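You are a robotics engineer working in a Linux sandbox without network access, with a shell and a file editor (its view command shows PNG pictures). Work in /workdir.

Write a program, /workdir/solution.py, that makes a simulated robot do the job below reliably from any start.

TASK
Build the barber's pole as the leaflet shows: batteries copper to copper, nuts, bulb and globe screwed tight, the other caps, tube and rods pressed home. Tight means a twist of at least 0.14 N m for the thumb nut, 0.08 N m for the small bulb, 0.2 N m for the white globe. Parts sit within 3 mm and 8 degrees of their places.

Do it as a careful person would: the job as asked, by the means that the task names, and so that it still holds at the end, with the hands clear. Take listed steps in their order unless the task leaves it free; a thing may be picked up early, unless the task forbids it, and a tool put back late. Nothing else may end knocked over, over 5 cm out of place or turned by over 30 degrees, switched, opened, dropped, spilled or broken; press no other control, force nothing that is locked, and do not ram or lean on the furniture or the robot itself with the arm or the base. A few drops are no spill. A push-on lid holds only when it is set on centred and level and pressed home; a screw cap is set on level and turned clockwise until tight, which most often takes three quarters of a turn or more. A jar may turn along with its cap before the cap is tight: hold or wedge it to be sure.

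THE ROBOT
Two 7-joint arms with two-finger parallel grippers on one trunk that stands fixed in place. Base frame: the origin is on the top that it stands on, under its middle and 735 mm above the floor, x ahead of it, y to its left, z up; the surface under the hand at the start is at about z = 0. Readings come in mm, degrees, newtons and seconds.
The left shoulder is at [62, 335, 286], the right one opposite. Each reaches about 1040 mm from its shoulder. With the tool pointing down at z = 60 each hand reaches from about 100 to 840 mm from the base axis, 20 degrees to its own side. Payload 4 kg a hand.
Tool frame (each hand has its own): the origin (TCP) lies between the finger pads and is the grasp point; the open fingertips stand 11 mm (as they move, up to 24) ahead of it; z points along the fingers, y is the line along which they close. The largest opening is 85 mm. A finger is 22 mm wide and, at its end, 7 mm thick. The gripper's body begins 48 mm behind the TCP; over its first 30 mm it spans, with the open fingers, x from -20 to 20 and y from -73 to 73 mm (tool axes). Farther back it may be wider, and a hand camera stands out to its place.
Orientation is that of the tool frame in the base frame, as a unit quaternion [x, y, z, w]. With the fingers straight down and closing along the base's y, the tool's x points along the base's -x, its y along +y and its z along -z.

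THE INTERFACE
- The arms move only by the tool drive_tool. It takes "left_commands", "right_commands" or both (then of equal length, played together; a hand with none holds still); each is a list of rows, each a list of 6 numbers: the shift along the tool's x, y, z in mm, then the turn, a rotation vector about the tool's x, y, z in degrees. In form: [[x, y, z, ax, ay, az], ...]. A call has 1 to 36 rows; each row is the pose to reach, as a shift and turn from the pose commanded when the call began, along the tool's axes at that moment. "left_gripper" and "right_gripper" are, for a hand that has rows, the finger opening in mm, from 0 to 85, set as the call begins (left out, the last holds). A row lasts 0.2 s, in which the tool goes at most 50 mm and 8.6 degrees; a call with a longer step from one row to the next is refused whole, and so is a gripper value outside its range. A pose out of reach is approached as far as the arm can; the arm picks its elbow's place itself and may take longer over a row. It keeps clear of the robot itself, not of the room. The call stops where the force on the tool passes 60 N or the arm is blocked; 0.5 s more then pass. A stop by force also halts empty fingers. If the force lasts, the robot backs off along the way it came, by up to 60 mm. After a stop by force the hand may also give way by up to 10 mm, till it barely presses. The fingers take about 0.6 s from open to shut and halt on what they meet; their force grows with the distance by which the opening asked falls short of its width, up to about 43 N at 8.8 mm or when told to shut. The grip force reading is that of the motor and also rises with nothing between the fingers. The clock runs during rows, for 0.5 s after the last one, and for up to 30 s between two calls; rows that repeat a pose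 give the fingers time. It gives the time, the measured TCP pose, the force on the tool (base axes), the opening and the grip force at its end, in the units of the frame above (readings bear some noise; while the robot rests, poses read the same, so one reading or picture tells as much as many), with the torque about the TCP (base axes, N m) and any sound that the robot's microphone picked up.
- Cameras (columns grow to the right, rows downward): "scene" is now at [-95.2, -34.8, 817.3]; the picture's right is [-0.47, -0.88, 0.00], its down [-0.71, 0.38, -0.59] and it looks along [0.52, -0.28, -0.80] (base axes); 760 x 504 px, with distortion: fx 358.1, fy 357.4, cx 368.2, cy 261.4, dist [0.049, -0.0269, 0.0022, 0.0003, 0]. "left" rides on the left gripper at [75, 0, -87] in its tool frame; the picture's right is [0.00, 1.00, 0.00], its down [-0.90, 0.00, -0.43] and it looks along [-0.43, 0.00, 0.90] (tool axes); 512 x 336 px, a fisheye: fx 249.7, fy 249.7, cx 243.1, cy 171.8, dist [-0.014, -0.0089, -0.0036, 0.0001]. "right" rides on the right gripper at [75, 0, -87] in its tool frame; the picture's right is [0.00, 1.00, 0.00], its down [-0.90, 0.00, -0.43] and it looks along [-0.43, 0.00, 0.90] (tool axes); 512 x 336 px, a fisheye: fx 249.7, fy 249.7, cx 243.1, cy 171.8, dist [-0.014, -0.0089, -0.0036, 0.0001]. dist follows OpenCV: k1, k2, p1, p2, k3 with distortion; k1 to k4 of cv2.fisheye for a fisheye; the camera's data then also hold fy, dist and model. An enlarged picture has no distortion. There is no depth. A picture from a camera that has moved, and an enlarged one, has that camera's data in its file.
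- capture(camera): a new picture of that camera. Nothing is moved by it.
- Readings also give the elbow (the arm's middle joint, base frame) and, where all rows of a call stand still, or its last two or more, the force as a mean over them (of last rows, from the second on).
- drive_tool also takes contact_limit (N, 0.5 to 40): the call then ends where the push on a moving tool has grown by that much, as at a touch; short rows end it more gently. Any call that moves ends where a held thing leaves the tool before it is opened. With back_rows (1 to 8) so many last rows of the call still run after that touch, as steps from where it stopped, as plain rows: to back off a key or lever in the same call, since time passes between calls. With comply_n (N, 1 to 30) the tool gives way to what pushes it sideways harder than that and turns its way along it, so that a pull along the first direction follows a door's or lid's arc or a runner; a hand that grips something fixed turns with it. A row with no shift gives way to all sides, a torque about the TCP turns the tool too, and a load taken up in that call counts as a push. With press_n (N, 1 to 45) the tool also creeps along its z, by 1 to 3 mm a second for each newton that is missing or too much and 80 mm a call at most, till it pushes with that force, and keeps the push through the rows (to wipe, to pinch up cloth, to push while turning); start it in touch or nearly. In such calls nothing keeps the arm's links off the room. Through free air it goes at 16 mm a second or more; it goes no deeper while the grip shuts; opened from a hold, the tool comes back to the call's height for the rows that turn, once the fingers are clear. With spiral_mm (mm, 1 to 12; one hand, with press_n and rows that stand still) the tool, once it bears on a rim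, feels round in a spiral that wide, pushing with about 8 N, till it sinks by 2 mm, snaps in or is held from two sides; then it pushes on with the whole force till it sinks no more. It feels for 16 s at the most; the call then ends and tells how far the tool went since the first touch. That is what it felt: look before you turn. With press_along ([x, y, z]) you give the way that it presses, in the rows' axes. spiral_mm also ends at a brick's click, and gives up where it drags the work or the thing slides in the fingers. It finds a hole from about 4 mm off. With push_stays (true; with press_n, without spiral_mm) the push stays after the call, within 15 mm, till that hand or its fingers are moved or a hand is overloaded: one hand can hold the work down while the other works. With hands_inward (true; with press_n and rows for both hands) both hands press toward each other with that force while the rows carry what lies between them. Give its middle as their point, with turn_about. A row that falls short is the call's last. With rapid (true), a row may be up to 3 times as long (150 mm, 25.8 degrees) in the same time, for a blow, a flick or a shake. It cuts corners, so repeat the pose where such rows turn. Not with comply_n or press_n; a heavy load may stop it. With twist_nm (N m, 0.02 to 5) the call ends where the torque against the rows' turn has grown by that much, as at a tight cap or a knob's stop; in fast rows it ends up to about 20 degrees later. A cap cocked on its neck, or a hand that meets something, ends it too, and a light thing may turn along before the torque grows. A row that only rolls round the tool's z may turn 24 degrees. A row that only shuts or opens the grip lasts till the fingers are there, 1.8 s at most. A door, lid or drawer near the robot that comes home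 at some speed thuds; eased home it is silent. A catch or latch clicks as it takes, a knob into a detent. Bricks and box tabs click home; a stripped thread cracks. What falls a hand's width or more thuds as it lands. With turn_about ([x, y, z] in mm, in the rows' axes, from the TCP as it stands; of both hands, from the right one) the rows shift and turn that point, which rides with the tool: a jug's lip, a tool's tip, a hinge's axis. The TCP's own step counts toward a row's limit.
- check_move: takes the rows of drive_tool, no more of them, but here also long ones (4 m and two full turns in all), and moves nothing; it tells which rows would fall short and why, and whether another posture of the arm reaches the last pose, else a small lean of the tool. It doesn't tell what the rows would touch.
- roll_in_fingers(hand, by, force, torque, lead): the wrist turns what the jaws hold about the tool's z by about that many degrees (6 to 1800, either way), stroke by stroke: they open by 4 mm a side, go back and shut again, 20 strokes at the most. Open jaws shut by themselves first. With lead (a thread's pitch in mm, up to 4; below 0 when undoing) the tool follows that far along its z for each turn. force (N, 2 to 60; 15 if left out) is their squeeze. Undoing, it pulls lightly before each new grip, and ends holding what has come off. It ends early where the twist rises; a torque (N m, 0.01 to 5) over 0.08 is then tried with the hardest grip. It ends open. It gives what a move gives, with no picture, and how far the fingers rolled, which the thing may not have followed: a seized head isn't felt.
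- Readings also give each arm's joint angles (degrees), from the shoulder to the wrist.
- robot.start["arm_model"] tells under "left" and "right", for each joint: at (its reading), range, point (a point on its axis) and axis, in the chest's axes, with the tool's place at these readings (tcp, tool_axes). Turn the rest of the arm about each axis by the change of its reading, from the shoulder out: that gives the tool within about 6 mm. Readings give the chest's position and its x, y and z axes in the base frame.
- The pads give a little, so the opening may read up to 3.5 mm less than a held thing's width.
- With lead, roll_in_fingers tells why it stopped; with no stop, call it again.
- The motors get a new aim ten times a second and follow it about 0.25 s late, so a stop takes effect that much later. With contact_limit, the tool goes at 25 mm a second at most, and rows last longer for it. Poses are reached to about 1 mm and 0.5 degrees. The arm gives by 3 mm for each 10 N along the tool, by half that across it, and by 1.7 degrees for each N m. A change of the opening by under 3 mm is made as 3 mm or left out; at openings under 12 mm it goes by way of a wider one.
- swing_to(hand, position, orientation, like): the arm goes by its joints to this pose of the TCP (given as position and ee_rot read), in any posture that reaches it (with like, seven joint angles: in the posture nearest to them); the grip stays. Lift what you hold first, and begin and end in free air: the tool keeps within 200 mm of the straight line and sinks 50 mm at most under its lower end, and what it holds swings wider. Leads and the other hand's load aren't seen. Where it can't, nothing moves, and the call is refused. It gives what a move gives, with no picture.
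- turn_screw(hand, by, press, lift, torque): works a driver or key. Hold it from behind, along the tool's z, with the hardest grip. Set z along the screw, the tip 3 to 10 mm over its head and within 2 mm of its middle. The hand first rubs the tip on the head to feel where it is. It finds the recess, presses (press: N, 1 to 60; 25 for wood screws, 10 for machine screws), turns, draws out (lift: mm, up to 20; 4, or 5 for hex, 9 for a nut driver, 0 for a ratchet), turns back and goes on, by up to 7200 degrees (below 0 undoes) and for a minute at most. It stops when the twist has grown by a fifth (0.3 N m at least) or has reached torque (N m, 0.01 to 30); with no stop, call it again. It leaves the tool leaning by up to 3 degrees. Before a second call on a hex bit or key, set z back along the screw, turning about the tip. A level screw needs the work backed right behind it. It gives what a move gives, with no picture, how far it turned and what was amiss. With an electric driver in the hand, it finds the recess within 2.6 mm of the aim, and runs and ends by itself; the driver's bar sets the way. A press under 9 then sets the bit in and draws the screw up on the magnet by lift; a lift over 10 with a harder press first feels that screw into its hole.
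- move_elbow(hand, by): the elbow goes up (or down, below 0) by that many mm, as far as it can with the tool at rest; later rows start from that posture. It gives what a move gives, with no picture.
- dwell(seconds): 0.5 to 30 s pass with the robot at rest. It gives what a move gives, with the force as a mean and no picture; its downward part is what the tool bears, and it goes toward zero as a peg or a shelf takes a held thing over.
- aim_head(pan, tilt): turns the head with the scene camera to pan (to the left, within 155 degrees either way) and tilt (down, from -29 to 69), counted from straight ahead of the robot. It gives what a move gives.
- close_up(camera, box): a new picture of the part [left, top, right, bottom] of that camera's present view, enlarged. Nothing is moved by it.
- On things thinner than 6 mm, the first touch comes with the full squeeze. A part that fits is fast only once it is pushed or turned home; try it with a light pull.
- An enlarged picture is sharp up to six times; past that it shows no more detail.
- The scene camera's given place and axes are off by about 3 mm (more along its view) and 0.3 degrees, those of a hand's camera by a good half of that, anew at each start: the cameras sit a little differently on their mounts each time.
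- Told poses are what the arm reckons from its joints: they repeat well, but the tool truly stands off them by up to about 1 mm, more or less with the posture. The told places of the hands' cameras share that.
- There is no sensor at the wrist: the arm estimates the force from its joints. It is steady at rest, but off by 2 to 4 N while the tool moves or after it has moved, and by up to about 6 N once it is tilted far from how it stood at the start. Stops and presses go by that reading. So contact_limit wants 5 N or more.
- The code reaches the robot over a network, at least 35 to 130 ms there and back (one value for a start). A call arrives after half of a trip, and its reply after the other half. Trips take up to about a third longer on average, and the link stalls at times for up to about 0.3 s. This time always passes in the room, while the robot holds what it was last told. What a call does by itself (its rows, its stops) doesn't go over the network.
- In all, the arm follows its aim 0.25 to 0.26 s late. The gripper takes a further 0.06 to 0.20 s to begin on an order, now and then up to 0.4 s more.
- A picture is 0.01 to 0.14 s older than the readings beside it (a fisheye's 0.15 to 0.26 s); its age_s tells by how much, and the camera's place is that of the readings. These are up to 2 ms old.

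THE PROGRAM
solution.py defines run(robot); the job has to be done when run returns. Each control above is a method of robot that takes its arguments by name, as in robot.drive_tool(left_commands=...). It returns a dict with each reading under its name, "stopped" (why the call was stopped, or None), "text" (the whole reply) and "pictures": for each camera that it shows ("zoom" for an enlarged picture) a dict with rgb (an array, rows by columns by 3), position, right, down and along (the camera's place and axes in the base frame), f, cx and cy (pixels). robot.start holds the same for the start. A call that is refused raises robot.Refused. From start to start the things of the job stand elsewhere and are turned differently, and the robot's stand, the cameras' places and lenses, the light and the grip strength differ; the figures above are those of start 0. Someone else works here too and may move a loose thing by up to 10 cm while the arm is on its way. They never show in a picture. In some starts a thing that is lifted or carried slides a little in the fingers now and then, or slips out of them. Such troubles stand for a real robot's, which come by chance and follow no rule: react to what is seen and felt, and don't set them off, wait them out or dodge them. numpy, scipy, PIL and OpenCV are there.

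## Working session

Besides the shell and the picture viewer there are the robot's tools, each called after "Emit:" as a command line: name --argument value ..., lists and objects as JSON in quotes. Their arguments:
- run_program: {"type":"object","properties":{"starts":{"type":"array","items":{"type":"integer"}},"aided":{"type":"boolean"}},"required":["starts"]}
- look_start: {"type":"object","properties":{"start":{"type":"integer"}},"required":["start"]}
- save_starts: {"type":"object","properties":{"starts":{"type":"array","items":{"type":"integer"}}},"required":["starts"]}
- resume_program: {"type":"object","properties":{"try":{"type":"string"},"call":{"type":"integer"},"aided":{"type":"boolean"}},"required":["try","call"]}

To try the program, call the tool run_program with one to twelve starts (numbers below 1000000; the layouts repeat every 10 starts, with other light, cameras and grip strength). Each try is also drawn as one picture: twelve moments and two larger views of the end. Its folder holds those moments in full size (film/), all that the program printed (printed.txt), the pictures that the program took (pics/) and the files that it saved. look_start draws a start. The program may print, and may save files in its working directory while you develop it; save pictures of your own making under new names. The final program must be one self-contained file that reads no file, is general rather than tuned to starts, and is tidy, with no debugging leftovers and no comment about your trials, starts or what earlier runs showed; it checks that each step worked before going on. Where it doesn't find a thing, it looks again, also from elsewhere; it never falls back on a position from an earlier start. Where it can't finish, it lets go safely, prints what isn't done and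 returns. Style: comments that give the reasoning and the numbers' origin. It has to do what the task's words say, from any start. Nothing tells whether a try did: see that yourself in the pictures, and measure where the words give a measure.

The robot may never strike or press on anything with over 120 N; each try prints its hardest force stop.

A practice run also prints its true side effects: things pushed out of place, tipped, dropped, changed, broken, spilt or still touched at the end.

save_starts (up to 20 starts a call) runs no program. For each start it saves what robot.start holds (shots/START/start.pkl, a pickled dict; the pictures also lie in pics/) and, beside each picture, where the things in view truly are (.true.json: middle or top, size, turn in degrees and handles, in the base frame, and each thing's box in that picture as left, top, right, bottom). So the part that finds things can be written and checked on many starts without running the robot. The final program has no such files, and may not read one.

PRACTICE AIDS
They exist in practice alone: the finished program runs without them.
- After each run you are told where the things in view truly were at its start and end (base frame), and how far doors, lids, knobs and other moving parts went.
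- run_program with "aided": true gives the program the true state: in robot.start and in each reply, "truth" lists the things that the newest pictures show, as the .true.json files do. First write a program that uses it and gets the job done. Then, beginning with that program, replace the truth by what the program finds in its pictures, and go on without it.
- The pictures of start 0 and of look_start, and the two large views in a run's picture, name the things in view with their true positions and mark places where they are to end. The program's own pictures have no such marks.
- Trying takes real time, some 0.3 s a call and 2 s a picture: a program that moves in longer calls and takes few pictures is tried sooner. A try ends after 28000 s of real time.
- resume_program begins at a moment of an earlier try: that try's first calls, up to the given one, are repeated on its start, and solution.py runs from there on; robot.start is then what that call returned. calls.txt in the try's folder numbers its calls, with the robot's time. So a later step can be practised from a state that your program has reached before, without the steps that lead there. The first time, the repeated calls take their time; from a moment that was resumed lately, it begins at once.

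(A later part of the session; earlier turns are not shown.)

```bash
cd /workdir; cat src/e_vision.py src/f_eyes.py
```

```text
# ----------------------------------------------------------------------------- seeing

# Colours as ranges of: brightness, red over green, blue over green.  All are logarithms,
# counted from the table's wood in the same picture, which takes out exposure and tint.
COLOURS = {
    "wood": ((-0.45, 0.35), (-0.08, 0.10), (-0.14, 0.10)),
    "dark": ((-9.0, -0.25), (-0.50, -0.05), (0.15, 0.75)),
    "hole": ((-9.0, -0.25), (-9.0, 9.0), (-9.0, 9.0)),
    "white": ((0.12, 9.0), (-0.45, -0.10), (0.13, 0.70)),
    "grey": ((-0.9, 9.0), (-0.55, -0.07), (0.13, 0.80)),
    "steel": ((-0.8, 9.0), (-0.40, 0.0), (0.09, 0.60)),
    "glass": ((-0.5, 0.4), (-0.30, 0.03), (0.02, 0.50)),
    "red": ((-9.0, 0.30), (0.18, 9.0), (0.15, 9.0)),
    "blue": ((-9.0, 0.35), (-9.0, -0.28), (0.55, 9.0)),
    "copper": ((-1.2, 0.55), (0.13, 1.0), (-1.2, 0.10)),
    "brass": ((-0.9, 9.0), (-0.30, 0.22), (-9.0, -0.13)),
    "yellow": ((0.15, 9.0), (-0.35, -0.09), (-0.45, 0.13)),
    "gleam": ((0.2, 9.0), (-0.35, -0.08), (-0.45, 0.27)),
}


def sample(image, uv):
    uv = np.asarray(uv, np.float32)
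    flat = uv.reshape(-1, uv.shape[-2], 2)
    values = cv2.remap(image, flat[..., 0], flat[..., 1], cv2.INTER_LINEAR, borderMode=cv2.BORDER_REPLICATE)
    return values.reshape(uv.shape[:-1] + image.shape[2:])


class View:
    """An enlarged picture, and where it was taken from."""

    def __init__(self, picture, mount, tool, opening):
        self.told = shift(*picture["position"])
        axes = np.c_[picture["right"], picture["down"], picture["along"]]
        self.told[:3, :3] = Rotation.from_matrix(axes).as_matrix()
        self.camera = self.told @ mount
        self.focal, self.centre = picture["f"], np.array([picture["cx"], picture["cy"]])
        self.size = np.array(picture["rgb"].shape[1::-1])
        self.tool, self.opening = tool, opening
        self.rgb = picture["rgb"]
        rgb = cv2.GaussianBlur(picture["rgb"].astype(np.float32), (0, 0), 0.8)
        logs = np.log(rgb + 4)
        tones = np.dstack([logs[..., 1], logs[..., 0] - logs[..., 1], logs[..., 2] - logs[..., 1]])
        wood = tones[(abs(tones[..., 1] - 0.26) < 0.13) & (abs(tones[..., 2] + 0.44) < 0.16) & (logs[..., 1] > 4.2)]
        # With no table in the picture, take the wood as it usually comes out.
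        self.tones = tones - (np.median(wood, axis=0) if len(wood) > 8000 else np.float32([4.95, 0.25, -0.41]))
        self.shades = np.log(rgb + 40)      # even grain in light and dark places
        around = cv2.GaussianBlur(rgb, (0, 0), 6) + 40      # a logarithm would push edges to their dark side
        self.slopes = [cv2.Sobel(rgb, -1, *order, ksize=3) / 8 / around for order in ((1, 0), (0, 1))]

    @property
    def eye(self):
        return self.camera[:3, 3]

    def project(self, points, camera=None):
        local = carry(inv(self.camera if camera is None else camera), points)
        return self.centre + self.focal * local[..., :2] / np.maximum(local[..., 2:], 1)

    def holds(self, uv):
        return np.all((uv > 3) & (uv < self.size - 4), axis=-1)

    def pixel(self, point):
        """The size of a pixel at this point."""
        return carry(inv(self.camera), point)[2] / self.focal

    def fingers(self, frame):
        """The two fingers as blocks in the given frame: 22 mm wide, and thick toward their roots."""
        tool = inv(frame) @ self.tool
        return [Block((-12, self.opening / 2 + 0.6, -60), (12, self.opening / 2 + 16, tip_reach(self.opening) + 1),
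                      tool @ turn(z=side)) for side in (0, 180)]

    def is_colour(self, names, uv):
        """How surely these pixels have one of the named colours (0 to 1)."""
        tones = sample(self.tones, uv)
        inside = [np.minimum(tones - low, high - tones).min(axis=-1)
                  for low, high in (np.float32(COLOURS[name]).T for name in names.split())]
        return np.clip(np.max(inside, axis=0) / 0.08 + 0.5, 0, 1)

    def scan(self, points, directions, reach):
        """Looks across each expected edge, in half pixels up to reach to either side.  Gives the
        points' pixels, the directions across, the steps, and how steep and how clear an edge is there."""
        uv = self.project(points)
        along = self.project(points + 0.1 * directions) - uv
        along /= np.linalg.norm(along, axis=1)[:, None] + 1e-9
        across = along[:, ::-1] * [1, -1]
        steps = np.arange(-math.ceil(reach) - 0.5, math.ceil(reach) + 0.6, 0.5)
        line = uv[:, None] + across[:, None] * steps[:, None]
        gx, gy = (sample(slope, line) for slope in self.slopes)
        steep, askew = (np.linalg.norm(gx * d[:, None, :1] + gy * d[:, None, 1:], axis=2)
                        for d in np.float32([across, along]))
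        edge = np.maximum(steep - 1.5 * askew, 0) * self.holds(line)
        edge[:, [0, -1]] = 0
        edge[:, 1:-1] *= (steep[:, 1:-1] >= steep[:, :-2]) & (steep[:, 1:-1] > steep[:, 2:])
        return uv, across, steps, steep, edge ** 2 / (edge ** 2 + FAINT ** 2)

    def trace(self, points, directions, reach):
        """The nearest clear edge to each expected one: its pixel, the direction across it, and
        how clear it is (0 to 1)."""
        uv, across, steps, steep, clear = self.scan(points, directions, reach)
        best = np.argmax((clear * steep ** 0.25 * np.exp(-(steps / reach) ** 2))[:, 1:-1], axis=1) + 1
        row = np.arange(len(uv))
        a, b, c = (steep[row, best + k] for k in (-1, 0, 1))
        offset = steps[best] + 0.25 * np.clip((a - c) / np.minimum(a - 2 * b + c, -1e-9), -1, 1)
        return uv + across * offset[:, None], across, clear[row, best]


FAINT = 0.012       # change of shade per pixel at which an edge counts half: twice the grain


def moving(x=0.0, y=0.0, z=0.0, ax=0.0, ay=0.0, az=0.0):
    return shift(x, y, z) @ turn(ax, ay, az)


def misses(view, points, traced, camera=None):
    """How many pixels the points lie off their traced edges, weighted by how clear those are."""
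    uv, across, clear = traced
    return np.sum((view.project(points, camera) - uv) * across, axis=1) * clear


def consensus(evidence, gains):
    """The motion, each of its shares from -1 to 1, that brings most points onto edges.  evidence
    has a row of cells for each point; gains tell by how many cells a full share moves the point.
    The range is halved again and again, and the most promising boxes are kept."""
    rows, middle = np.arange(len(evidence)), evidence.shape[1] // 2
    corners = np.array(list(itertools.product((-1, 1), repeat=gains.shape[1])), np.float32)
    boxes, half, slack = np.zeros_like(corners[:1]), 1.0, 1
    while slack:
        half /= 2
        boxes = (boxes[:, None] + half * corners).reshape(-1, gains.shape[1])
        slack = int(half * np.median(abs(gains).sum(axis=1)))
        cells = np.clip(boxes @ np.float32(gains.T) + middle + 0.5, 0, 2 * middle).astype(int)
        promise = cv2.dilate(evidence, np.ones((1, 2 * slack + 1), np.uint8))[rows, cells].sum(axis=1)
        boxes = boxes[np.argsort(-promise)[:2400 // len(corners)]]
    return boxes[0]


def fit(view, bodies, pose, frame=None, screens=(), **free):
    """Moves the bodies from pose till their edges lie on the picture's.  free tells how far they
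    may go along and about each axis of the frame (their own, if none is given), as in x=2, az=5.
    Returns the pose and the share of the edges that the picture bears out."""
    frame = pose if frame is None else frame
    inward, limits = inv(frame) @ pose, np.array(list(free.values()), float)

    def moved(shares):
        return frame @ moving(**dict(zip(free, shares * limits))) @ inward

    def edges(at):
        points, directions = seen_edges(bodies, carry(inv(at), view.eye), max(4 * pixel, 0.8),
                                        list(screens) + view.fingers(at))
        return points, directions @ at[:3, :3].T

    pixel = view.pixel(carry(pose, bodies[0].middle))
    blur = max(0.8, 0.25 / pixel)       # in pixels: the shapes are right to about 0.25 mm
    points, directions = edges(pose)
    uv = view.project(carry(pose, points))
    if view.holds(uv).sum() < 12:
        return pose, 0.0
    flows = np.array([(view.project(carry(moved(step), points)) - view.project(carry(moved(-step), points))) / 2
                      for step in np.eye(len(free))])
    _, across, _, _, clear = view.scan(carry(pose, points), directions, np.linalg.norm(flows, axis=2).sum(axis=0).max() + 3)
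    evidence = np.minimum(cv2.GaussianBlur(np.float32(clear), (0, 1), 2 * blur) * 5 * blur, 1)
    shares = consensus(evidence, 2 * (flows * across).sum(axis=2).T)

    points, directions = edges(moved(shares))
    if len(points) < 12:
        return pose, 0.0
    for span in (2.5 * blur, 2 * blur):
        traced = view.trace(carry(moved(shares), points), directions, span)
        shares = least_squares(lambda s: np.r_[misses(view, carry(moved(s), points), traced), 0.3 * (s - shares) * limits],
                               np.float64(shares), loss="soft_l1", f_scale=0.6 * blur, max_nfev=5).x
    uv = view.project(carry(moved(shares), points))
    found, _, clear = view.trace(carry(moved(shares), points), directions, 2.5 * blur)
    borne = np.sum(clear * np.exp(-0.5 * (np.linalg.norm(found - uv, axis=1) / (1.3 * blur)) ** 2))
    return moved(shares), float(borne / max(view.holds(uv).sum(), 0.7 * len(points)))


def colour_match(view, part, pose):
    """How well the worst of the part's coloured patches shows at this pose (0 to 1)."""
    return min((float(view.is_colour(name, view.project(carry(pose, points))).mean())
                for name, points in part.patches), default=1.0)


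def rough_places(view, part, centre, radius, count, rest):
    """Likely poses of a standing part near centre, best first.  The picture is laid flat at the
    height of the part's outline, and the outline and its colours are slid over it."""
    level = part.level - part.rest + rest
    cell = max(view.pixel([*centre, level]), radius / 200, 0.5)
    rim = math.ceil((part.radius + 14) / cell)       # room for the patches of wood round it
    ticks = np.arange(-math.ceil(radius / cell) - rim, math.ceil(radius / cell) + rim + 1) * cell
    x, y = np.meshgrid(centre[0] + ticks, centre[1] + ticks)
    uv = view.project(np.dstack([x, y, np.full_like(x, level)]))
    inside = view.holds(uv)
    flat = sample(cv2.GaussianBlur(view.shades, (0, 0), 0.4 * cell / view.pixel([*centre, level])), uv)
    gx, gy = (cv2.Sobel(flat, -1, *order, ksize=3) / 8 for order in ((1, 0), (0, 1)))
    # Twice the edges' angle, so that light-to-dark and dark-to-light count alike.
    weight = cv2.erode(np.float32(inside), None) / ((gx * gx + gy * gy).sum(axis=2) + (1.5 * FAINT) ** 2)
    layers = {name: view.is_colour(name, uv) * inside for name, _ in part.patches}
    layers.update(cos=(gx * gx - gy * gy).sum(axis=2) * weight, sin=2 * (gx * gy).sum(axis=2) * weight)
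    layers = {name: cv2.GaussianBlur(np.float32(layer), (0, 0), 0.7) for name, layer in layers.items()}

    def gather(name, points, weights):
        kernel = np.zeros((2 * rim + 1, 2 * rim + 1), np.float32)
        cells = np.round(points[:, :2] / cell).astype(int) + rim
        np.add.at(kernel, (cells[:, 1], cells[:, 0]), weights / len(points))
        return cv2.matchTemplate(layers[name], kernel, cv2.TM_CCORR)

    points, directions = part.outline
    yaws = [0] if part.round else np.arange(0, part.period, 6)
    scores = []
    for yaw in yaws:
        angle = 2 * (np.arctan2(directions[:, 1], directions[:, 0]) + math.radians(yaw + 90))
        turned = carry(turn(z=yaw), points)
        score = gather("cos", turned, np.cos(angle)) + gather("sin", turned, np.sin(angle))
        for name, patch in part.patches:
            score = score * (0.2 + 0.8 * gather(name, carry(turn(z=yaw), patch), 1))
        scores.append(score)
    best, places = np.max(scores, axis=0), []
    for _ in range(count):
        row, column = np.unravel_index(np.argmax(best), best.shape)
        if best[row, column] < 0.08:
            break
        yaw = yaws[np.argmax([score[row, column] for score in scores])]
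        places.append(upright(x[0, column + rim], y[row + rim, 0], rest, yaw))
        cv2.circle(best, (int(column), int(row)), int(max(0.6 * part.radius, 8) / cell), 0, -1)
    return places


def best_yaw(view, part, pose):
    """Turns a round part till what stands on it lies on edges in the picture."""
    pixel = view.pixel(pose[:3, 3])
    points, directions = seen_edges(part.bodies[1:], np.array([0, 0, view.eye[2] - pose[2, 3]]), 3)
    tries = [pose @ turn(z=yaw) for yaw in np.arange(0, part.period, 1.5)]
    return max(tries, key=lambda T: view.trace(carry(T, points), directions @ T[:3, :3].T, 1 / pixel)[2].sum())


def search(view, part, centre, radius, count=4, rest=None):
    """Where the part may stand within radius of centre: (score from 0 to 1, pose), best first."""
    found = []
    for pose in rough_places(view, part, centre, radius, count, part.rest if rest is None else rest):
        if part.round:
            pose, score = fit(view, part.bodies[:1], pose, x=2.5, y=2.5)
        if part.round and part.period:
            pose = best_yaw(view, part, pose)
        if part.period:
            pose, score = fit(view, part.bodies, pose, x=2 if part.round else 4, y=2 if part.round else 4, az=3 if part.round else 7)
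        found.append((score * (0.25 + 0.75 * colour_match(view, part, pose)), pose))
    return sorted(found, key=lambda entry: -entry[0])



def fit_mount(views, bodies, pose):
    """Where the camera truly sits on the hand, and where the bodies stand, from views all round."""
    mount = np.eye(4)
    for reach in np.geomspace(5, 0.8, 6):
        traces = []
        for view in views:
            view.camera = view.told @ mount
            pixel = view.pixel(pose[:3, 3])
            points, directions = seen_edges(bodies, carry(inv(pose), view.eye), 3 * pixel, view.fingers(pose))
            span = max(reach / pixel, 2)
            traces.append((view, points, view.trace(carry(pose, points), directions @ pose[:3, :3].T, span), span))

        def residuals(values):
            placed, fixed = pose @ upright(*values[6:8], 0, values[8]), mount @ moving(*values[:6])
            return np.concatenate([misses(view, carry(placed, points), traced, view.told @ fixed) / (0.25 * span)
                                   for view, points, traced, span in traces] + [0.3 * values])

        values = least_squares(residuals, np.zeros(9), loss="soft_l1", max_nfev=8).x
        mount, pose = mount @ moving(*values[:6]), pose @ upright(*values[6:8], 0, values[8])
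    return mount, pose

class Eyes:
    """The right hand's camera."""

    def __init__(self, arm):
        self.arm = arm
        self.lens = arm.robot.start["pictures"]["right"]
        self.mount = np.eye(4)      # where the camera truly is, from where it is told to be

    def picture(self, point, half):
        """An enlargement that shows half mm to either side of the point."""
        x, y, z = carry(inv(self.arm.pose @ CAMERA), point)
        # The fisheye's pixels go by the angle from its axis; its distortion is too small to matter here.
        aside = math.hypot(x, y) + 1e-9
        u, v = np.array([self.lens["cx"], self.lens["cy"]]) + self.lens["f"] * math.atan2(aside, z) / aside * np.array([x, y])
        w = max(self.lens["f"] * math.atan2(half, math.hypot(aside, z)), 30)
        rows, columns = self.lens["rgb"].shape[:2]
        u, v = np.clip(u, w / 2, columns - w / 2), np.clip(v, w / 2, rows - w / 2)
        box = [max(u - w, 0), max(v - w, 0), min(u + w, columns - 1), min(v + w, rows - 1)]
        reply = self.arm.robot.close_up(camera="right", box=[int(round(edge)) for edge in box])
        return View(reply["pictures"]["zoom"], self.mount, self.arm.pose, self.arm.opening)
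```

```bash
cd /workdir; cat src/g_room.py src/h_find.py
```

```text
# ----------------------------------------------------------------------------- keeping clear

class Thing:
    """One part of the kit and where it is.  In the hand, held is its pose in the tool's frame,
    and seen is that pose as the camera had it when the part was taken."""

    def __init__(self, part, pose):
        self.part, self.pose, self.built = part, pose, False
        self.held = self.seen = None
        self.laid = yaw_of(pose)

    def __str__(self):
        return "the " + self.part.name


# The robot's own column and the feet of its arms, measured in pictures.
OWN_BODY = np.vstack([body.surface(14) for body in (
    post(56, 0, 60), Block((-95, -33, 60), (73, 33, 110)), post(19, 0, 600).moved(shift(-5, 0, 100) @ turn(y=-7)),
    post(60, 0, 300, *SHOULDER[:2]), post(60, 0, 300, SHOULDER[0], -SHOULDER[1]))])


def hand_boxes(opening, free=0.0):
    """The hand in the tool's frame, as pairs of corners, measured in pictures of it.  What lies
    between the fingers counts as hand, but for the width that is left free."""
    half, tip = opening / 2, tip_reach(opening)
    fingers = [((-11, free / 2, -50), (11, half + 13, tip)), ((-17, free / 2, -50), (17, half + 36, tip - 35))]
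    return fingers + [((x0, -y1, z0), (x1, -y0, z1)) for (x0, y0, z0), (x1, y1, z1) in fingers] + [
        ((-20, -half / 2 - 54, -110), (20, half / 2 + 54, -30)),                # the fingers' links
        ((-54, -44, -330), (44, 44, -70)),                                      # body and wrist
        ((40, -20, -125), (102, 20, -72)), ((40, -48, -190), (88, 48, -115))]   # camera


def clearance(poses, boxes, points):
    """The least gap between the points and the boxes of a tool that takes these poses, up to 40 mm."""
    least = 40.0
    for pose in poses:
        x, y, z = np.float32(carry(inv(pose), points).T)
        for (x0, y0, z0), (x1, y1, z1) in boxes:
            near = (z < z1 + least) & (z > z0 - least) & (x < x1 + least) & (x > x0 - least)
            if near.any():
                beyond = [np.maximum(np.maximum(low - v[near], v[near] - high), 0)
                          for v, low, high in ((x, x0, x1), (y, y0, y1), (z, z0, z1))]
                least = min(least, math.sqrt(sum(b * b for b in beyond).min()))
    return least


def at_height(pose, z):
    """The tool moved along its own axis to this height."""
    return pose @ shift(z=(z - pose[2, 3]) / pose[2, 2])


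def backed(pose, z):
    return at_height(pose, max(z, pose[2, 3]))


class Lost(Trouble):
    """The part has left the fingers."""


class Mover:
    """Takes the hand, and what it carries, about the table."""

    OVER_HOLDERS = 50.0     # the wooden holders are not looked for: the tallest is 34 mm high

    def __init__(self, robot):
        self.arm = Arm(robot)
        self.things = []

    def built(self, part=None):
        return [thing for thing in self.things if thing.built and part in (None, thing.part)]

    @property
    def carried(self):
        return next((thing for thing in self.things if thing.held is not None), None)

    def obstacles(self, *but):
        return np.vstack([OWN_BODY] + [carry(thing.pose, thing.part.cloud) for thing in self.things
                                       if thing.held is None and thing not in but])

    def gap(self, poses, opening, points):
        """The clearance of the hand and of what it carries."""
        least, thing = clearance(poses, hand_boxes(opening), points), self.carried
        if thing:
            least = min(least, clearance([pose @ thing.held for pose in poses], [thing.part.box], points))
        return least

    def after(self, stopped):
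        """Keeps track of what is carried."""
        thing = self.carried
        if thing:
            thing.pose = self.arm.pose @ thing.held
            if self.arm.opening < HOLDS[thing.part].width - 5 or "left the tool" in (stopped or ""):
                thing.held = None
                raise Lost(f"{thing} slipped out of the fingers")
        return stopped

    def move(self, *goals, **options):
        stopped = self.after(self.arm.go(*goals, **options))
        if stopped and "contact_limit" not in options:
            raise Trouble("the arm was stopped: " + stopped)
        if not stopped and np.linalg.norm((goals[-1] - self.arm.pose)[:3, 3]) > 6:
            log('SHORT', snd(self.arm))
            raise Trouble("the arm fell short of its goal")
        return stopped

    def route(self, corners, goal, opening, points, dearest):
        """Cuts the level way through the corners into stretches, and raises each till it has 16 mm
        to everything (less near its ends, if those have less).  Returns what it costs by length and
        height, and its poses; nothing, if it costs more than dearest."""
        stations, bends, lowest = corners[:1], [], corners[0][2, 3]
        for corner in corners[1:]:
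            stations = stations + line(stations[-1], corner, 40)
            bends.append(len(stations) - 1)
        first, last = (self.gap([pose], opening, points) - 0.5 for pose in (self.arm.aim, goal))
        heights, cost = [], 0.0
        for here, there in zip(stations, stations[1:]):
            enough = min(16, max(first, 10) + apart(here, stations[0]) / 4, max(last, 3) + apart(there, stations[-1]) / 4)
            for z in lowest + np.arange(0, 400, 15):
                price = (apart(here, there) + 1) * (z - lowest + 100)
                if cost + price > dearest:
                    return None
                stretch = line(at_height(here, z), at_height(there, z), 14)
                if reachable(stretch[-1], 0) and self.gap(stretch, opening, points) >= enough:
                    break
            else:
                return None
            heights.append(z)
            cost += price
        if self.carried:        # one hill only
            heights = np.minimum(np.maximum.accumulate(heights), np.maximum.accumulate(heights[::-1])[::-1])
        else:
            heights = [max(heights)] * len(heights)
        return cost, [at_height(station, z) for k, (station, before, beyond)
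                      in enumerate(zip(stations, [None, *heights], [*heights, None])) if before != beyond or k in bends
                      for z in dict.fromkeys((before, beyond)) if z is not None]

    def travel(self, goal, grip=None):
        """Back along the tool, across, and in.  A part is carried low, and round what is tall rather
        than over it, so that it has no far way to fall."""
        start, points, thing = self.arm.aim, self.obstacles(), self.carried
        opening = max(self.arm.opening, grip or 0)
        lowest = self.OVER_HOLDERS + (carry(thing.held, thing.part.cloud)[:, 2].max() if thing else tip_reach(opening))
        if not thing or apart(start, goal) < 30:
            lowest = max(lowest, min(start[2, 3], goal[2, 3]))
        first, last = at_height(start, lowest), at_height(goal, lowest)
        best = self.route([first, last], goal, opening, points, math.inf)
        if not best or thing and max(pose[2, 3] for pose in best[1]) > max(start[2, 3], goal[2, 3]) + 60:
            for end, azimuth in itertools.product([last] if best else [last, first], range(0, 360, 45)):
                beside = shift(*carry(turn(z=azimuth), [110, 0, 0])) @ end
                if reachable(beside):
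                    best = self.route([first, beside, last], goal, opening, points, best[0] if best else math.inf) or best
        if not best:
            raise Trouble("the hand finds no free way")
        way = best[1]
        if way[0][2, 3] < start[2, 3] and not thing:
            way[0] = start      # an empty hand comes down on a slope
        if way[0][2, 3] > start[2, 3] + 5 and grip:
            self.move(way.pop(0))
        log('  travel', int(start[2, 3]), [int(T[2, 3]) for T in way], int(goal[2, 3]))
        self.move(*way, goal, grip=grip)


# ----------------------------------------------------------------------------- finding things

def nearest(pose, part, yaw):
    """Of the poses in which the part looks as it does in this one, that nearest to the yaw."""
    return pose @ turn(z=yaw - yaw_of(pose) - wrap(yaw - yaw_of(pose), part.period)) if part.period else pose


class Finder(Mover):
    """Finds the parts with the right hand's camera."""

    # Two arcs round the shoulder (radius, bearing, the tool's lean) cover all that the arm reaches
    # of the table: from 540 mm up, a picture shows 270 mm to either side.
    SURVEY = [(560, bearing, 25.5) for bearing in (-20, 5, 30, 55, 80)] + [(290, bearing, 15) for bearing in (80, 45, 10)]

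    def __init__(self, robot):
        super().__init__(robot)
        self.eyes = Eyes(self.arm)

    def survey_pose(self, radius, azimuth, lean):
        return camera_at(np.r_[SHOULDER[:2], 0] + carry(turn(z=azimuth), [radius, 0, 540]), azimuth + 180, lean)

    def survey(self, turned):
        views = []
        for radius, azimuth, lean in self.SURVEY:
            self.travel(self.survey_pose(radius, azimuth + turned, lean), grip=85)
            views.append(self.eyes.picture(carry(self.arm.pose @ CAMERA, [0, 0, 500]), 266))
        return views

    def is_free(self, part, pose, *but):
        """Whether no known thing stands there."""
        return all(apart(pose, thing.pose) > 0.75 * (part.radius + thing.part.radius)
                   for thing in self.things if thing not in but)

    def sightings(self, views, parts):
        """(score, part, pose), best first.  What a second picture bears out counts for more."""
        found = []
        for part in set(parts):
            seen = [(score, pose, view) for view in views for score, pose in
                    search(view, part, view.eye[:2], 0.6 * (view.eye[2] - part.level) + 10, KIT[part] + 2)]
            for score, pose, view in seen:
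                second = max((s for s, other, where in seen if where is not view and apart(pose, other) < 7), default=0)
                found.append((score + 0.4 * second, part, pose))
        return sorted((entry for entry in found if entry[0] > 0.3), key=lambda entry: -entry[0])

    def take_stock(self):
        """Finds the whole kit, in up to three rounds from different places."""
        wanted = [part for part, count in KIT.items() for _ in range(count)]
        for turned in (0, 12, -7):
            for score, part, pose in self.sightings(self.survey(turned), wanted):
                if part in wanted and self.is_free(part, pose):
                    wanted.remove(part)
                    self.things.append(Thing(part, pose))
                    log('stock %.2f' % score, part.name, pose[:2, 3].round(), round(yaw_of(pose)))
            if not wanted:
                return
        raise Trouble("not found: " + ", ".join(part.name for part in wanted))

    def hover(self, point, distance, yaw):
        """Takes the camera straight over the point, at about this distance and yaw."""
        grip = 50 if self.arm.opening < 30 and not self.carried else None       # shut fingers block the view
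        points = self.obstacles()
        options = sorted(itertools.product(range(0, 240, 30), (0, 12, -12, 25), range(-180, 180, 15)),
                         key=lambda option: option[0] + 2 * abs(option[1]) + abs(option[2]) / 2)
        for higher, lean, turned in options:
            pose = camera_at(point + [0, 0, distance + higher], yaw + turned, lean)
            if reachable(pose) and self.gap([pose], grip or self.arm.opening, points) > 20:
                return self.travel(pose, grip=grip)
        raise Trouble("the camera cannot get over a place")

    def screens(self, frame, *but):
        """The bodies of what is built or carried, in the given frame.  The tube hides nothing."""
        return [body.moved(inv(frame) @ thing.pose) for thing in self.things
                if (thing.built or thing.held is not None) and thing.part is not TUBE and thing not in but
                for body in thing.part.bodies]

    def look_closely(self, part, pose, yaw):
        """The part's pose if it stands within 18 mm of this one, else None."""
        point = np.r_[pose[:2, 3], part.level]
        self.hover(point, 175 + part.radius, yaw)
        found = search(self.eyes.picture(point, part.radius + 22), part, pose[:2, 3], 18)
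        log(' close look', part.name, [(round(s, 2), T[:2, 3].round(1).tolist(), round(yaw_of(T), 1)) for s, T in found[:2]])
        return found[0][1] if found and found[0][0] > 0.35 else None

    def places(self, thing, yaw):
        """Where to look for a thing: where it was, then round there, then all over the table."""
        yield thing.pose
        for turned in (None, 0, 12):
            if turned is None:
                self.hover(np.r_[thing.pose[:2, 3], thing.part.level], 340, yaw)
                views = [self.eyes.picture(np.r_[thing.pose[:2, 3], thing.part.level], 170)]
            else:
                views = self.survey(turned)
            tried = []
            for score, part, pose in self.sightings(views, [thing.part]):
                if len(tried) < 2 and self.is_free(part, pose, thing) and all(apart(pose, T) > 18 for T in tried):
                    tried.append(pose)
                    yield pose

    def locate(self, thing, yaw):
        for place in self.places(thing, yaw):
            pose = self.look_closely(thing.part, place, yaw)
            if pose is not None and self.is_free(thing.part, pose, thing):
                thing.pose = nearest(pose, thing.part, thing.laid)
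                return
        raise Trouble(f"{thing} is nowhere to be seen")

    def calibrate(self, foot):
        """The camera sits up to 2 mm and 0.2 degrees off its told place, and the fits are tighter
        than that.  Opposite yaws show the error, two heights tell a shift from a tilt, and looks
        from beside the foot show a turn."""
        ahead = bearing(foot.pose @ DOWN) + 170
        self.locate(foot, ahead - 90)
        middle, views = carry(foot.pose, [0, 0, FLOOR_Z]), []
        for yaw, distance, aside in ((-90, 320, 60), (-90, 200, 0), (90, 200, 0), (90, 320, -60)):
            self.hover(middle + carry(turn(z=ahead), [aside, 0, 0]), distance, ahead + yaw)
            views.append(self.eyes.picture(middle, 110))
        self.eyes.mount, foot.pose = fit_mount(views, FOOT.bodies, foot.pose)
        log('mount', self.eyes.mount[:3, 3].round(2), rotvec(self.eyes.mount).round(2), foot.pose[:2, 3].round(2), round(yaw_of(foot.pose), 2))

    def sight(self, seat, yaw):
        """Measures the work from straight over the seat, as each step may nudge it: first the whole
        of it by its largest part, then the seat by its own marks.  Returns the seat's pose."""
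        support = self.built(seat.support)[0]
        base = support if seat.support in (COVER, PLATE) else (self.built(PLATE) or self.built(COVER) or self.built(FOOT))[0]
        for attempt in range(3):
            point = carry(support.pose @ seat.place, [0, 0, seat.rim])
            self.hover(point, 190 + 40 * attempt, yaw + 30 * attempt)
            eye, middle = (self.arm.pose @ CAMERA)[2, 3], carry(base.pose, [0, 0, base.part.level])
            view = self.eyes.picture(middle, max(base.part.radius + 12, 0.36 * (eye - middle[2]) * (seat.part is PLATE)))
            pose, score = fit(view, base.part.bodies, base.pose, screens=self.screens(base.pose, base), x=5, y=5, az=4)
            log(' sight %.2f' % score, (pose - base.pose)[:2, 3].round(1), '%.1f' % wrap(yaw_of(pose) - yaw_of(base.pose)))
            if score < 0.2:
                pose = self.find_work(base, yaw)
            change = pose @ inv(base.pose)
            for thing in self.built():
                thing.pose = change @ thing.pose
            if score < 0.2:
                continue
            if not seat.marks:
                return support.pose @ seat.place
            screens = [] if seat.part is PLATE else self.screens(support.pose, support)
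            at = support.pose @ seat.place
            pose, score = fit(view, seat.marks, support.pose, frame=at, screens=screens, x=3, y=3,
                              **({"az": 3} if seat.part in (COVER, PLATE) else {}))
            log(' marks %.2f' % score, (pose @ seat.place - at)[:2, 3].round(1), '%.1f' % wrap(yaw_of(pose) - yaw_of(at)))
            if score > 0.25:
                return pose @ seat.place
        raise Trouble(f"the place of the {seat.part.name} does not show")

    def find_work(self, base, yaw):
        """The pose of the work's largest part, if someone has pushed the work aside."""
        point = carry(base.pose, [0, 0, base.part.level])
        self.hover(point, 400, yaw)
        found = search(self.eyes.picture(point, 200), base.part, point[:2], 130, rest=base.pose[2, 3])
        log(' find work', [(round(s, 2), T[:2, 3].round(1).tolist(), round(yaw_of(T), 1)) for s, T in found[:2]])
        return nearest(found[0][1], base.part, yaw_of(base.pose)) if found and found[0][0] > 0.2 else base.pose
```

```bash
cd /workdir; cat src/i_build.py; cat dev/xlib.py dev/mk.sh x/full.py dev/fake.py dev/S.py dev/sub.py
```

```text
# ----------------------------------------------------------------------------- building

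class Builder(Finder):
    """Takes each part and puts it in its place."""

    # ---- taking

    def plan(self, thing, goal):
        """The best pair of tool poses: one that takes the thing, and one that has it at the goal."""
        part, hold = thing.part, HOLDS[thing.part]
        points, boxes = self.obstacles(thing), hand_boxes(hold.open, hold.width) + hand_boxes(hold.width, hold.width)
        anyway = range(0, 360, 10)
        goals = [goal @ turn(z=yaw) for yaw in anyway] if part.period == 0 else [goal]
        roll, best = wrist_roll(self.arm.aim), (math.inf, None, None)

        def cost(pose, rise):
            if not (reachable(pose) and reachable(shift(z=rise) @ pose)):
                return math.inf
            lowest = min(carry(pose, [[x, 0, tip_reach(hold.width)] for x in (-11, 11)])[:, 2])
            gap = clearance([pose, shift(z=26) @ pose], boxes, points[points[:, 2] > lowest - 1])
            return 100 / (gap + 0.1) ** 2 + 150 / (gap + 5) + (wrist_roll(pose) / 90) ** 2

        def blind(pose):        # the camera has to see a rod's lower end, so it stays outside the tube
            return part is ROD and pose[:2, 0] @ (goal - self.built(COVER)[0].pose)[:2, 3] < 0

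        for lean in (0, 8, -8, 16, -16, 24, -24, 32, -32):
            if best[0] < 3 * abs(lean):
                break
            # Leaning lowers one corner of the fingertips, which are 22 mm wide.
            tips = shift(z=hold.tips + 11 * abs(math.sin(math.radians(lean))))
            tool = DOWN @ turn(y=lean) @ shift(x=-hold.aside, z=-tip_reach(hold.width))
            puts = None
            for grip in (tips @ turn(z=yaw) @ tool for yaw in hold.yaws or anyway):
                if puts is None or part.period:
                    puts = [(cost(at @ grip, 40), at @ grip) for at in goals if not blind(at @ grip)]
                taking, first = cost(thing.pose @ grip, 100), wrist_roll(thing.pose @ grip)
                for putting, put in puts:
                    total = taking + putting + 3 * abs(lean) + (abs(first - roll) + abs(wrist_roll(put) - first)) / 30
                    if total < best[0]:
                        best = total, thing.pose @ grip, put
        if best[0] > 400:
            raise Trouble(f"the hand cannot get at {thing}")
        log(' plan %.0f' % best[0], 'lean %.0f' % np.linalg.norm(tilt_and_yaw(best[1])[0]), 'rolls %.0f %.0f' % (wrist_roll(best[1]), wrist_roll(best[2])))
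        return best[1:]

    def take(self, thing, goal):
        """Picks the thing up.  Returns the goal, turned as suits the grip if the part is round."""
        arm, part, hold = self.arm, thing.part, HOLDS[thing.part]
        self.locate(thing, tilt_and_yaw(self.plan(thing, goal)[0])[1])
        grasp, put = self.plan(thing, goal)
        self.travel(backed(grasp, grasp[2, 3] + part.height - hold.tips + 18), grip=hold.open)
        view = self.eyes.picture(carry(thing.pose, [0, 0, part.level - part.rest]), min(part.radius + 16, 70))
        pose, score = fit(view, part.bodies, thing.pose, frame=arm.pose, y=2, z=4)
        log(' still there %.2f' % score, (pose - thing.pose)[:3, 3].round(1))
        if self.move(grasp, step=8, contact_limit=8) and arm.pose[2, 3] > grasp[2, 3] + 2.5:
            raise Trouble(f"the fingers met something on their way down to {thing}")
        if abs(arm.fingers(hold.shut) - hold.width) > 3.5:
            raise Trouble(f"the fingers did not get hold of {thing}")
        held = inv(arm.pose) @ thing.pose
        # The fingers bring the part's axis into the plane midway between them.
        x, y, z = carry(held, [0, 0, hold.tips + 8])
        thing.held = shift(x, 0, z) @ turn(x=math.degrees(math.atan(held[1, 2] / held[2, 2]))) @ shift(-x, -y, -z) @ held
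        goal = put @ inv(grasp) @ thing.pose
        seen = self.in_hand(thing, thing.held, 4)
        thing.seen = shift(y=-arm.gauge((seen - thing.held)[1, 3])) @ seen
        self.move(shift(z=hold.draw + 15) @ arm.aim, step=20)
        return goal

    def in_hand(self, thing, guess, reach):
        """The thing's pose in the tool's frame, as the camera has it."""
        tool, part = self.arm.pose, thing.part
        view = self.eyes.picture(carry(tool @ guess, [0, 0, HOLDS[part].tips + 8]), min(part.radius + 16, 70))
        pose, score = fit(view, part.bodies, tool @ guess, frame=tool, x=3, y=1.5, z=reach)
        log(' in hand %.2f' % score, (inv(tool) @ pose - thing.held)[:3, 3].round(1), 'w', self.arm.opening)
        return inv(tool) @ pose

    def mind_slide(self, thing):
        """Compares the thing in the hand with how it looked when taken, which cancels the errors of
        shape and camera; a change under 1.2 mm is noise.  Across the fingers the picture itself
        counts, since the seat was measured with the same camera."""
        seen = self.in_hand(thing, thing.seen, 9)
        x, _, z = (seen - thing.seen)[:3, 3]
        if math.hypot(x, z) > 1.2:
            thing.held, thing.seen = shift(x, 0, z) @ thing.held, seen
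        if thing.part is not ROD:
            thing.held = shift(y=(seen - thing.held)[1, 3]) @ thing.held

    # ---- putting

    def over(self, thing, goal):
        """How high the thing in the hand still stands over its goal."""
        return (self.arm.pose @ thing.held)[2, 3] - goal[2, 3]

    def steer(self, rod, seat, goal):
        """A rod pivots in the fingers, and half a degree puts its end beside the socket.  From
        14 mm up, its end shows well against the socket's dark bore.  Returns the socket's pose."""
        arm, grip = self.arm, HOLDS[ROD].tips + 12
        for _ in range(4):
            tool = arm.pose
            view = self.eyes.picture(carry(goal, [0, 0, seat.rim]), 25)
            pose = tool @ rod.held
            goal, clear = fit(view, [post(8.3, 0, 9.5, bore=5.2)], goal, x=4, y=4,
                              screens=[post(5.8, 0, 160).moved(inv(goal) @ pose)])
            # The near edge of the bore looks like the rod's end: search short of it first.
            tries = [fit(view, [post(5, 0, 6)], tool @ shift(x=x) @ rod.held, frame=tool, screens=[post(5.8, 5, 160)], x=reach, y=3)
                     for x, reach in ((-2.5, 5.5), (6, 3))]
            end, score = tries[0] if tries[0][1] > 0.4 else max(tries, key=lambda entry: entry[1])
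            x, y, _ = (inv(pose) @ end)[:3, 3]
            log(' steer %.2f %.2f' % (clear, score), (inv(tool) @ end - rod.held)[:2, 3].round(1), (end - goal)[:2, 3].round(1))
            if min(clear, score) < 0.25:
                raise Trouble("the rod's end or its socket does not show")
            rod.held = rod.held @ shift(z=grip) @ turn(math.degrees(y / grip), math.degrees(-x / grip)) @ shift(z=-grip)
            arm.aim = tool
            if apart(end, goal) < 2 and math.hypot(x, y) < 1.5:
                break
            self.move(shift(z=seat.rim + 14) @ goal @ inv(rod.held))
        return goal

    def press(self, force, rows=6, **options):
        return self.after(self.arm.play([self.arm.aim] * rows, press_n=force,
                                        press_along=(-self.arm.aim[2, :3]).tolist(), **options))

    def set_on(self, thing, seat, goal):
        """Brings the thing over its goal and lowers it till it bears there.  Returns the goal."""
        self.travel(shift(z=seat.clear + 14) @ goal @ inv(thing.held))
        for _ in range(4 if thing.part is ROD else 2):
            self.mind_slide(thing)
            if thing.part is ROD:
                goal = self.steer(thing, seat, goal)
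            tool = goal @ inv(thing.held)
            if seat.clear > seat.rim:
                self.move(shift(z=seat.clear + 5) @ tool, shift(z=seat.rim + 5) @ tool, step=5, contact_limit=8)
            else:
                self.move(shift(z=seat.rim + 5) @ tool)
            self.move(shift(z=seat.rests - 2.5) @ tool, step=2, contact_limit=6)
            rep(self.arm, thing.held, goal, 'touch')
            if self.over(thing, goal) > seat.rests + 2.5 and thing.part is not ROD:
                self.press(12, rows=3, spiral_mm=4)
                rep(self.arm, thing.held, goal, 'spiral')
            if self.over(thing, goal) < seat.rests + 2.5:
                return goal
            self.ease()
            self.move(shift(z=seat.clear + 14) @ tool, step=15)
        raise Trouble(f"{thing} does not go into its place")

    def push_home(self, thing, goal):
        """Push fits take up to 24 N, and the force reads up to 6 N off."""
        for force in (16, 24, 32):
            if "snap" not in self.arm.heard:
                self.press(force)
                rep(self.arm, thing.held, goal, 'press%d' % force)

    def ease(self):
        """After a push the arm's aim lies deeper than the tool, by 0.3 mm for each newton."""
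        if self.arm.force[2] > 5:
            self.arm.play([shift(z=0.3 * (self.arm.force[2] - 3)) @ self.arm.aim])
            self.arm.aim = self.arm.pose

    def let_go(self, thing):
        self.ease()
        rep(self.arm, thing.held, thing.pose, 'eased')
        thing.pose, thing.held = self.arm.pose @ thing.held, None
        self.arm.fingers(HOLDS[thing.part].width + 9)

    def free_rolls(self, tool, thing):
        """The widest range of the wrist's roll in which the hand touches nothing round this pose."""
        hold, points = HOLDS[thing.part], self.obstacles(thing)
        points = points[points[:, 2] > tool[2, 3] - tip_reach(hold.width)]
        boxes, rolls = hand_boxes(hold.width + 9, hold.width), range(-140, 141, 10)
        clear = [clearance([tool @ turn(z=wrist_roll(tool) - roll)], boxes, points) > 4 for roll in rolls]
        runs = [[roll for roll, _ in run] for free, run in itertools.groupby(zip(rolls, clear), lambda pair: pair[1]) if free]
        widest = max(runs, key=len, default=[0])
        if len(widest) < 5:
            raise Trouble(f"there is no room to turn {thing}")
        return widest[0], widest[-1]

    def screw(self, thing, seat):
        """Turns the thing down stroke by stroke, from where it rests on its thread."""
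        arm, hold = self.arm, HOLDS[thing.part]
        pitch, turns, twist = seat.thread
        x, y, z = thing.pose[:3, 3]
        tool = shift(x, y, z + hold.tips) @ DOWN @ shift(z=-tip_reach(hold.width))
        low, high = self.free_rolls(tool, thing)
        log(' rolls', low, high)
        self.move(tool @ turn(z=wrist_roll(tool) - wrist_roll(arm.aim)))
        quick = (turns - 0.3) * 360
        stroke = quick / math.ceil(quick / (high - low))
        for done in np.arange(0, quick - 1, stroke):
            place = tool[:3, 3] - [0, 0, pitch * done / 360]
            arm.roll(wrist_roll(arm.pose) - (low + high + stroke) / 2, place, grip=hold.width + 9)
            arm.roll(stroke, place, grip=hold.shut, pitch=pitch)
            rep(arm, inv(tool) @ thing.pose, thing.pose, 'turn Mz %.2f' % arm.now['right_ft_torque'][2])
        arm.fingers(hold.width + 9)
        arm.roll(wrist_roll(arm.pose) - min(high, (low + high) / 2 + 60), tool[:3, 3] - [0, 0, pitch * quick / 360])
        stops = 0
        for _ in range(6):
            stopped = arm.call("roll_in_fingers", hand="right", by=300, force=15, torque=twist, lead=pitch)
            rep(arm, inv(tool) @ thing.pose, thing.pose, 'roll')
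            log('    ', snd(arm), arm.now['clock'], {k: v for k, v in arm.now.items() if 'roll' in k})
            stops = stops + 1 if stopped else 0
            if stops == 2:
                break

    def inspect(self, thing, goal):
        """Draws back, and looks whether the thing sits at its goal."""
        arm, part = self.arm, thing.part
        self.move(backed(arm.aim, goal[2, 3] + part.height + 45))
        view = self.eyes.picture(carry(goal, [0, 0, max(part.height - 20, part.height / 2)]), part.radius + 20)
        pose, score = fit(view, part.bodies, goal, frame=arm.pose, screens=self.screens(goal, thing), y=2, z=9)
        log(' inspect %.2f' % score, (pose - goal)[:3, 3].round(1), tru(arm, rep.name, goal))

    def mount(self, thing, seat):
        arm, support = self.arm, self.built(seat.support)[0]
        if self.carried:
            yaw = yaw_of(thing.pose)
            goal = self.sight(seat, tilt_and_yaw(arm.aim)[1])
            goal = nearest(goal, thing.part, yaw) if thing.part.period else upright(*goal[:3, 3], yaw)
        else:
            rough = nearest(support.pose @ seat.place, thing.part, thing.laid)
            goal = self.sight(seat, tilt_and_yaw(self.plan(thing, rough)[1])[1])
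            goal = self.take(thing, nearest(goal, thing.part, thing.laid))
        arm.heard = ""
        goal = self.set_on(thing, seat, goal)
        if seat.snaps:
            self.push_home(thing, goal)
        self.let_go(thing)
        if seat.thread:
            self.screw(thing, seat)
        thing.pose = goal
        self.inspect(thing, goal)
        thing.built = True

    def step(self, seat):
        thing = next(thing for thing in self.things if thing.part is seat.part and not thing.built)
        rep.name = NAMES[thing.part]
        for attempt in range(4):
            log('==', SEATS.index(seat), thing, '#%d t%.0f' % (self.arm.robot.n, self.arm.now['clock']))
            try:
                return self.mount(thing, seat)
            except Trouble as trouble:
                log('TROUBLE', trouble, thing.pose[:3, 3].round(), tru(self.arm, rep.name, thing.pose))
                print(trouble)
                if not self.carried:
                    self.arm.fingers(HOLDS[thing.part].open + 6)
                    thing.pose = upright(*thing.pose[:2, 3], thing.part.rest, yaw_of(thing.pose))
                self.arm.go(shift(z=40) @ self.arm.aim)
        raise Trouble(f"{thing} could not be put in its place")

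    def get_ready(self):
        arm = self.arm
        arm.park_left()
        arm.go(backed(arm.aim, 400))
        arm.swing(self.survey_pose(*self.SURVEY[0]))
        self.take_stock()
        foot, cover = (next(thing for thing in self.things if thing.part is part) for part in (FOOT, COVER))
        foot.laid, foot.built = cover.laid, True        # the foot is the same both ways round
        self.calibrate(foot)


import pickle, json, time
class Counted:
    def __init__(s, robot): s._r=robot; s.n=0; s.start=robot.start; s.Refused=robot.Refused
    def __getattr__(s, k):
        f=getattr(s._r,k)
        def g(**kw):
            r=f(**kw); s.n+=1; return r
        return g
def keep(v,name):
    pickle.dump(dict(position=v.told[:3,3], right=v.told[:3,0], down=v.told[:3,1], along=v.told[:3,2], f=v.focal, cx=v.centre[0], cy=v.centre[1], rgb=v.rgb),open(name+'.pkl','wb'))
LOG=open('log.txt','w')
def log(*a): print(*a,file=LOG,flush=True)
def tru(a,name,near=None):
    ts=[t for t in a.now.get('truth',[]) if name in t['name']]
    if near is not None: ts=sorted(ts,key=lambda t:np.hypot(t['centre'][0]-near[0,3],t['centre'][1]-near[1,3]))[:1]
    return ' '.join('T(%d %d z%d y%d t%d)'%(*t['centre'][:2],t['foot_top_z'][0],t['yaw'],t['tilt']) for t in ts)
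def snd(a): return [l for l in a.now['text'].split('\n') if not l.startswith(('left_','right_','chest','head','clock','right joints','left joints'))]
NAMES={KNOB:'switch cap',DISC:'disc',DRUM:'drum',TUBE:'tube',ROD:'rod',PLATE:'crown',HOLDER:'holder',BULB:'bulb',GLOBE:'globe',FINIAL:'finial',SIGN:'sign',NUT:'nut',COVER:'cover',MOTOR:'motor',BATTERY:'battery'}
def rep(a,held,goal,label):
    n=a.now; s=' | '.join(s.replace('the right tool went since the first touch','went').replace('(right hand)','')[:64] for s in snd(a) if 'changed by as much' not in s)
    log(' ',label,'#%d'%a.robot.n,(a.pose@held-goal)[:3,3].round(1),'F%.0f'%n['right_contact_force'][2],tru(a,rep.name,goal),s)
rep.name='zz'
#!/bin/bash
# mk.sh experiment.py  -> solution.py
cd /workdir; cat src/[a-y]_*.py dev/xlib.py $1 > solution.py; python -m py_compile solution.py && wc -l solution.py
def run(robot):
    b=Builder(Counted(robot))
    try:
        b.get_ready()
        for seat in SEATS: b.step(seat)
        b.move(shift(z=60)@b.arm.aim)
        log('DONE', b.arm.now['clock'])
    except Trouble as x:
        print('trouble',x); log('GAVE UP',x)
from S import *
import S
G=vars(S)
LOGS=[]
def log(*a): LOGS.append(' '.join(map(str,a)))
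def rep(*a): pass
def tru(*a): return ''
def snd(*a): return ""
G.update(snd=snd,log=log,rep=rep,tru=tru,NAMES={p:p.name for p in KIT})
PARTS={p.name:p for p in KIT}
class Fake:
    class Refused(Exception): pass
    def __init__(s,layout):
        s.start=pickle.load(open(f'/workdir/shots/{layout}/start.pkl','rb')); s.now=dict(s.start); s.n=0
        s.T=shift(*s.now['right_position']); s.T[:3,:3]=Rotation.from_quat(s.now['right_ee_rot']).as_matrix(); s.w=85; s.t=0; s.b=None; s.worst={}; s.label=''; s.high=0
    def reply(s,**k):
        s.n+=1; s.now=dict(s.now,right_position=s.T[:3,3].tolist(),right_ee_rot=Rotation.from_matrix(s.T[:3,:3]).as_quat().tolist(),right_grip_width=s.w,stopped=None,clock=s.t,heard='',text=''); s.now.update(k); return s.now
    def drive_tool(s,right_commands=None,left_commands=None,right_gripper=None,**k):
        if right_commands is None: return s.reply()
        assert len(right_commands)<=36
        if right_gripper is not None:
            s.w=right_gripper
            for t in s.b.things:
                if t.part in HOLDS:
                    h=HOLDS[t.part]; pose=s.T@t.held if t.held is not None else t.pose
                    if np.linalg.norm(carry(pose,[0,0,h.tips])-carry(s.T,[0,0,tip_reach(h.width)]))<12: s.w=max(s.w,h.width)
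        last=np.eye(4); T0=s.T
        for r in right_commands:
            M=moving(*r); d=inv(last)@M; rv=rotvec(d); last=M
            assert np.linalg.norm(d[:3,3])<=50.01,d
            assert np.linalg.norm(rv)<=8.61 or (np.linalg.norm(rv[:2])<.1 and abs(rv[2])<=24),rv
            s.T=T0@M; s.t+=0.2 if 'contact_limit' not in k else max(.2,np.linalg.norm(d[:3,3])/25)
            if not reachable(s.T) and s.label and not 145<=abs(wrist_roll(s.T))<150: s.worst[s.label+' unreach']=1; log('    UNREACH',s.T[:3,3].round(),'roll %.0f'%wrist_roll(s.T),'span %.0f'%np.linalg.norm(carry(s.T,[0,0,-WRIST_BACK])-SHOULDER))
            if np.linalg.norm(d[:3,3])>9 and s.b.things:
                near=[t for t in s.b.things if t.held is None and apart(t.pose,s.T)<12 and not t.built]
                g=s.b.gap([s.T],s.w,s.b.obstacles(*near)); s.worst[s.label]=min(s.worst.get(s.label,99),g)
                if g<4.5: log('    TIGHT %.1f'%g,s.T[:3,3].round(),'w %.0f'%s.w,bool(s.b.carried),[t.part.name for t in s.b.things if t.held is None and t not in near and s.b.gap([s.T],s.w,carry(t.pose,t.part.cloud))<4.5])
        s.t+=0.5
        return s.reply(heard='snap' if 'press_n' in k else '')
    def swing_to(s,hand,position,orientation,like):
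        s.T=shift(*position); s.T[:3,:3]=Rotation.from_quat(orientation).as_matrix(); return s.reply()
    def roll_in_fingers(s,**k): s.t+=8; return s.reply(stopped='the twist at the wrist rose to the torque asked for')
class V:
    def __init__(s,eye): s.eye=eye
def play(layout,lay):
    G.update(fit=lambda v,b,p,**k:(p,.9),fit_mount=lambda v,b,p:(np.eye(4),p))
    Eyes.picture=lambda s,p,h:V((s.arm.pose@CAMERA)[:3,3])
    def search(v,part,centre,radius,count=4,rest=None):
        return [(0.9,upright(x,y,part.rest,w)) for n,x,y,w in lay if n==part.name and math.hypot(x-centre[0],y-centre[1])<radius]
    G['search']=search
    r=Fake(layout); b=Builder(r); r.b=b; b.get_ready()
    for k,seat in enumerate(SEATS):
        r.label='%d'%k; b.step(seat)
    return r
if __name__=='__main__':
    L=json.load(open('layouts.json'))
    for l in sys.argv[1:]:
        t=time.time(); LOGS.clear()
        try:
            r=play(int(l),L[l]); print(l,'cpu %.0f sim %.0f calls %d'%(time.time()-t,r.t,r.n),{k:round(v) for k,v in r.worst.items() if v<9})
        except Trouble as x: print(l,'TROUBLE',x)
        print('   ',' | '.join(s.strip() for s in LOGS if s.startswith(' rolls') or (s.startswith(' plan') and (' lean 0' not in s or int(s.split()[1])>45))))
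        open(f'/tmp/fake{l}.log','w').write('\n'.join(LOGS))
import glob,sys,pickle,json,time,os
sys.path.insert(0,'/workdir/dev')
for _f in sorted(glob.glob('/workdir/src/[a-y]_*.py')): exec(compile(open(_f).read(),_f,'exec'))
from PIL import Image
from meas import tile
TN={'iron pole foot':FOOT,'gear motor':MOTOR,'round battery':BATTERY,'red pole cover':COVER,'striped drum':DRUM,'open sign':SIGN,'thumb nut':NUT,'ribbed switch cap':KNOB,'drive disc':DISC,'clear tube':TUBE,'guard rod':ROD}
def truth(s):
    return [(TN[t['name']],np.array(t['centre']),t['yaw']) for t in json.load(open(f'/workdir/shots/{s%10}/pics/000_scene.true.json'))['things']]
def zl(f,mount=np.eye(4)):
    return View(pickle.load(open(f,'rb'))['pictures']['zoom'],mount)
def draw(view,bodies,pose,im=None,S=1,screens=()):
    if im is None: im=cv2.resize(view.rgb,None,fx=S,fy=S,interpolation=cv2.INTER_CUBIC)
    P,D=seen_edges(bodies,carry(inv(pose),view.eye),max(3*view.pixel(pose[:3,3]),.8),list(screens)+view.fingers(pose))
    for u in view.project(carry(pose,P)): cv2.circle(im,(int(((u[0]+.5)*S-.5)*16),int(((u[1]+.5)*S-.5)*16)),10,(0,255,0),-1,cv2.LINE_AA,4)
    return im
def pv(f,mount=np.eye(4),opening=85):
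    f=f[:-4] if f.endswith('.png') else f
    j=json.load(open(f+'.json')); j['rgb']=np.array(Image.open(f+'.png').convert('RGB'))
    v=View(j,mount,None,opening); v.tool=v.told@inv(CAMERA); return v
def sub(f,a,b,n=1):
    f=f if '/' in f else '/workdir/src/'+f
    s=open(f).read(); assert s.count(a)>=1,(f,a); open(f,'w').write(s.replace(a,b) if n==0 else s.replace(a,b,n))
def between(f,a,b,new):
    f=f if '/' in f else '/workdir/src/'+f
    s=open(f).read(); i=s.index(a); j=len(s) if b is None else s.index(b,i+1); open(f,'w').write(s[:i]+new+s[j:])
```

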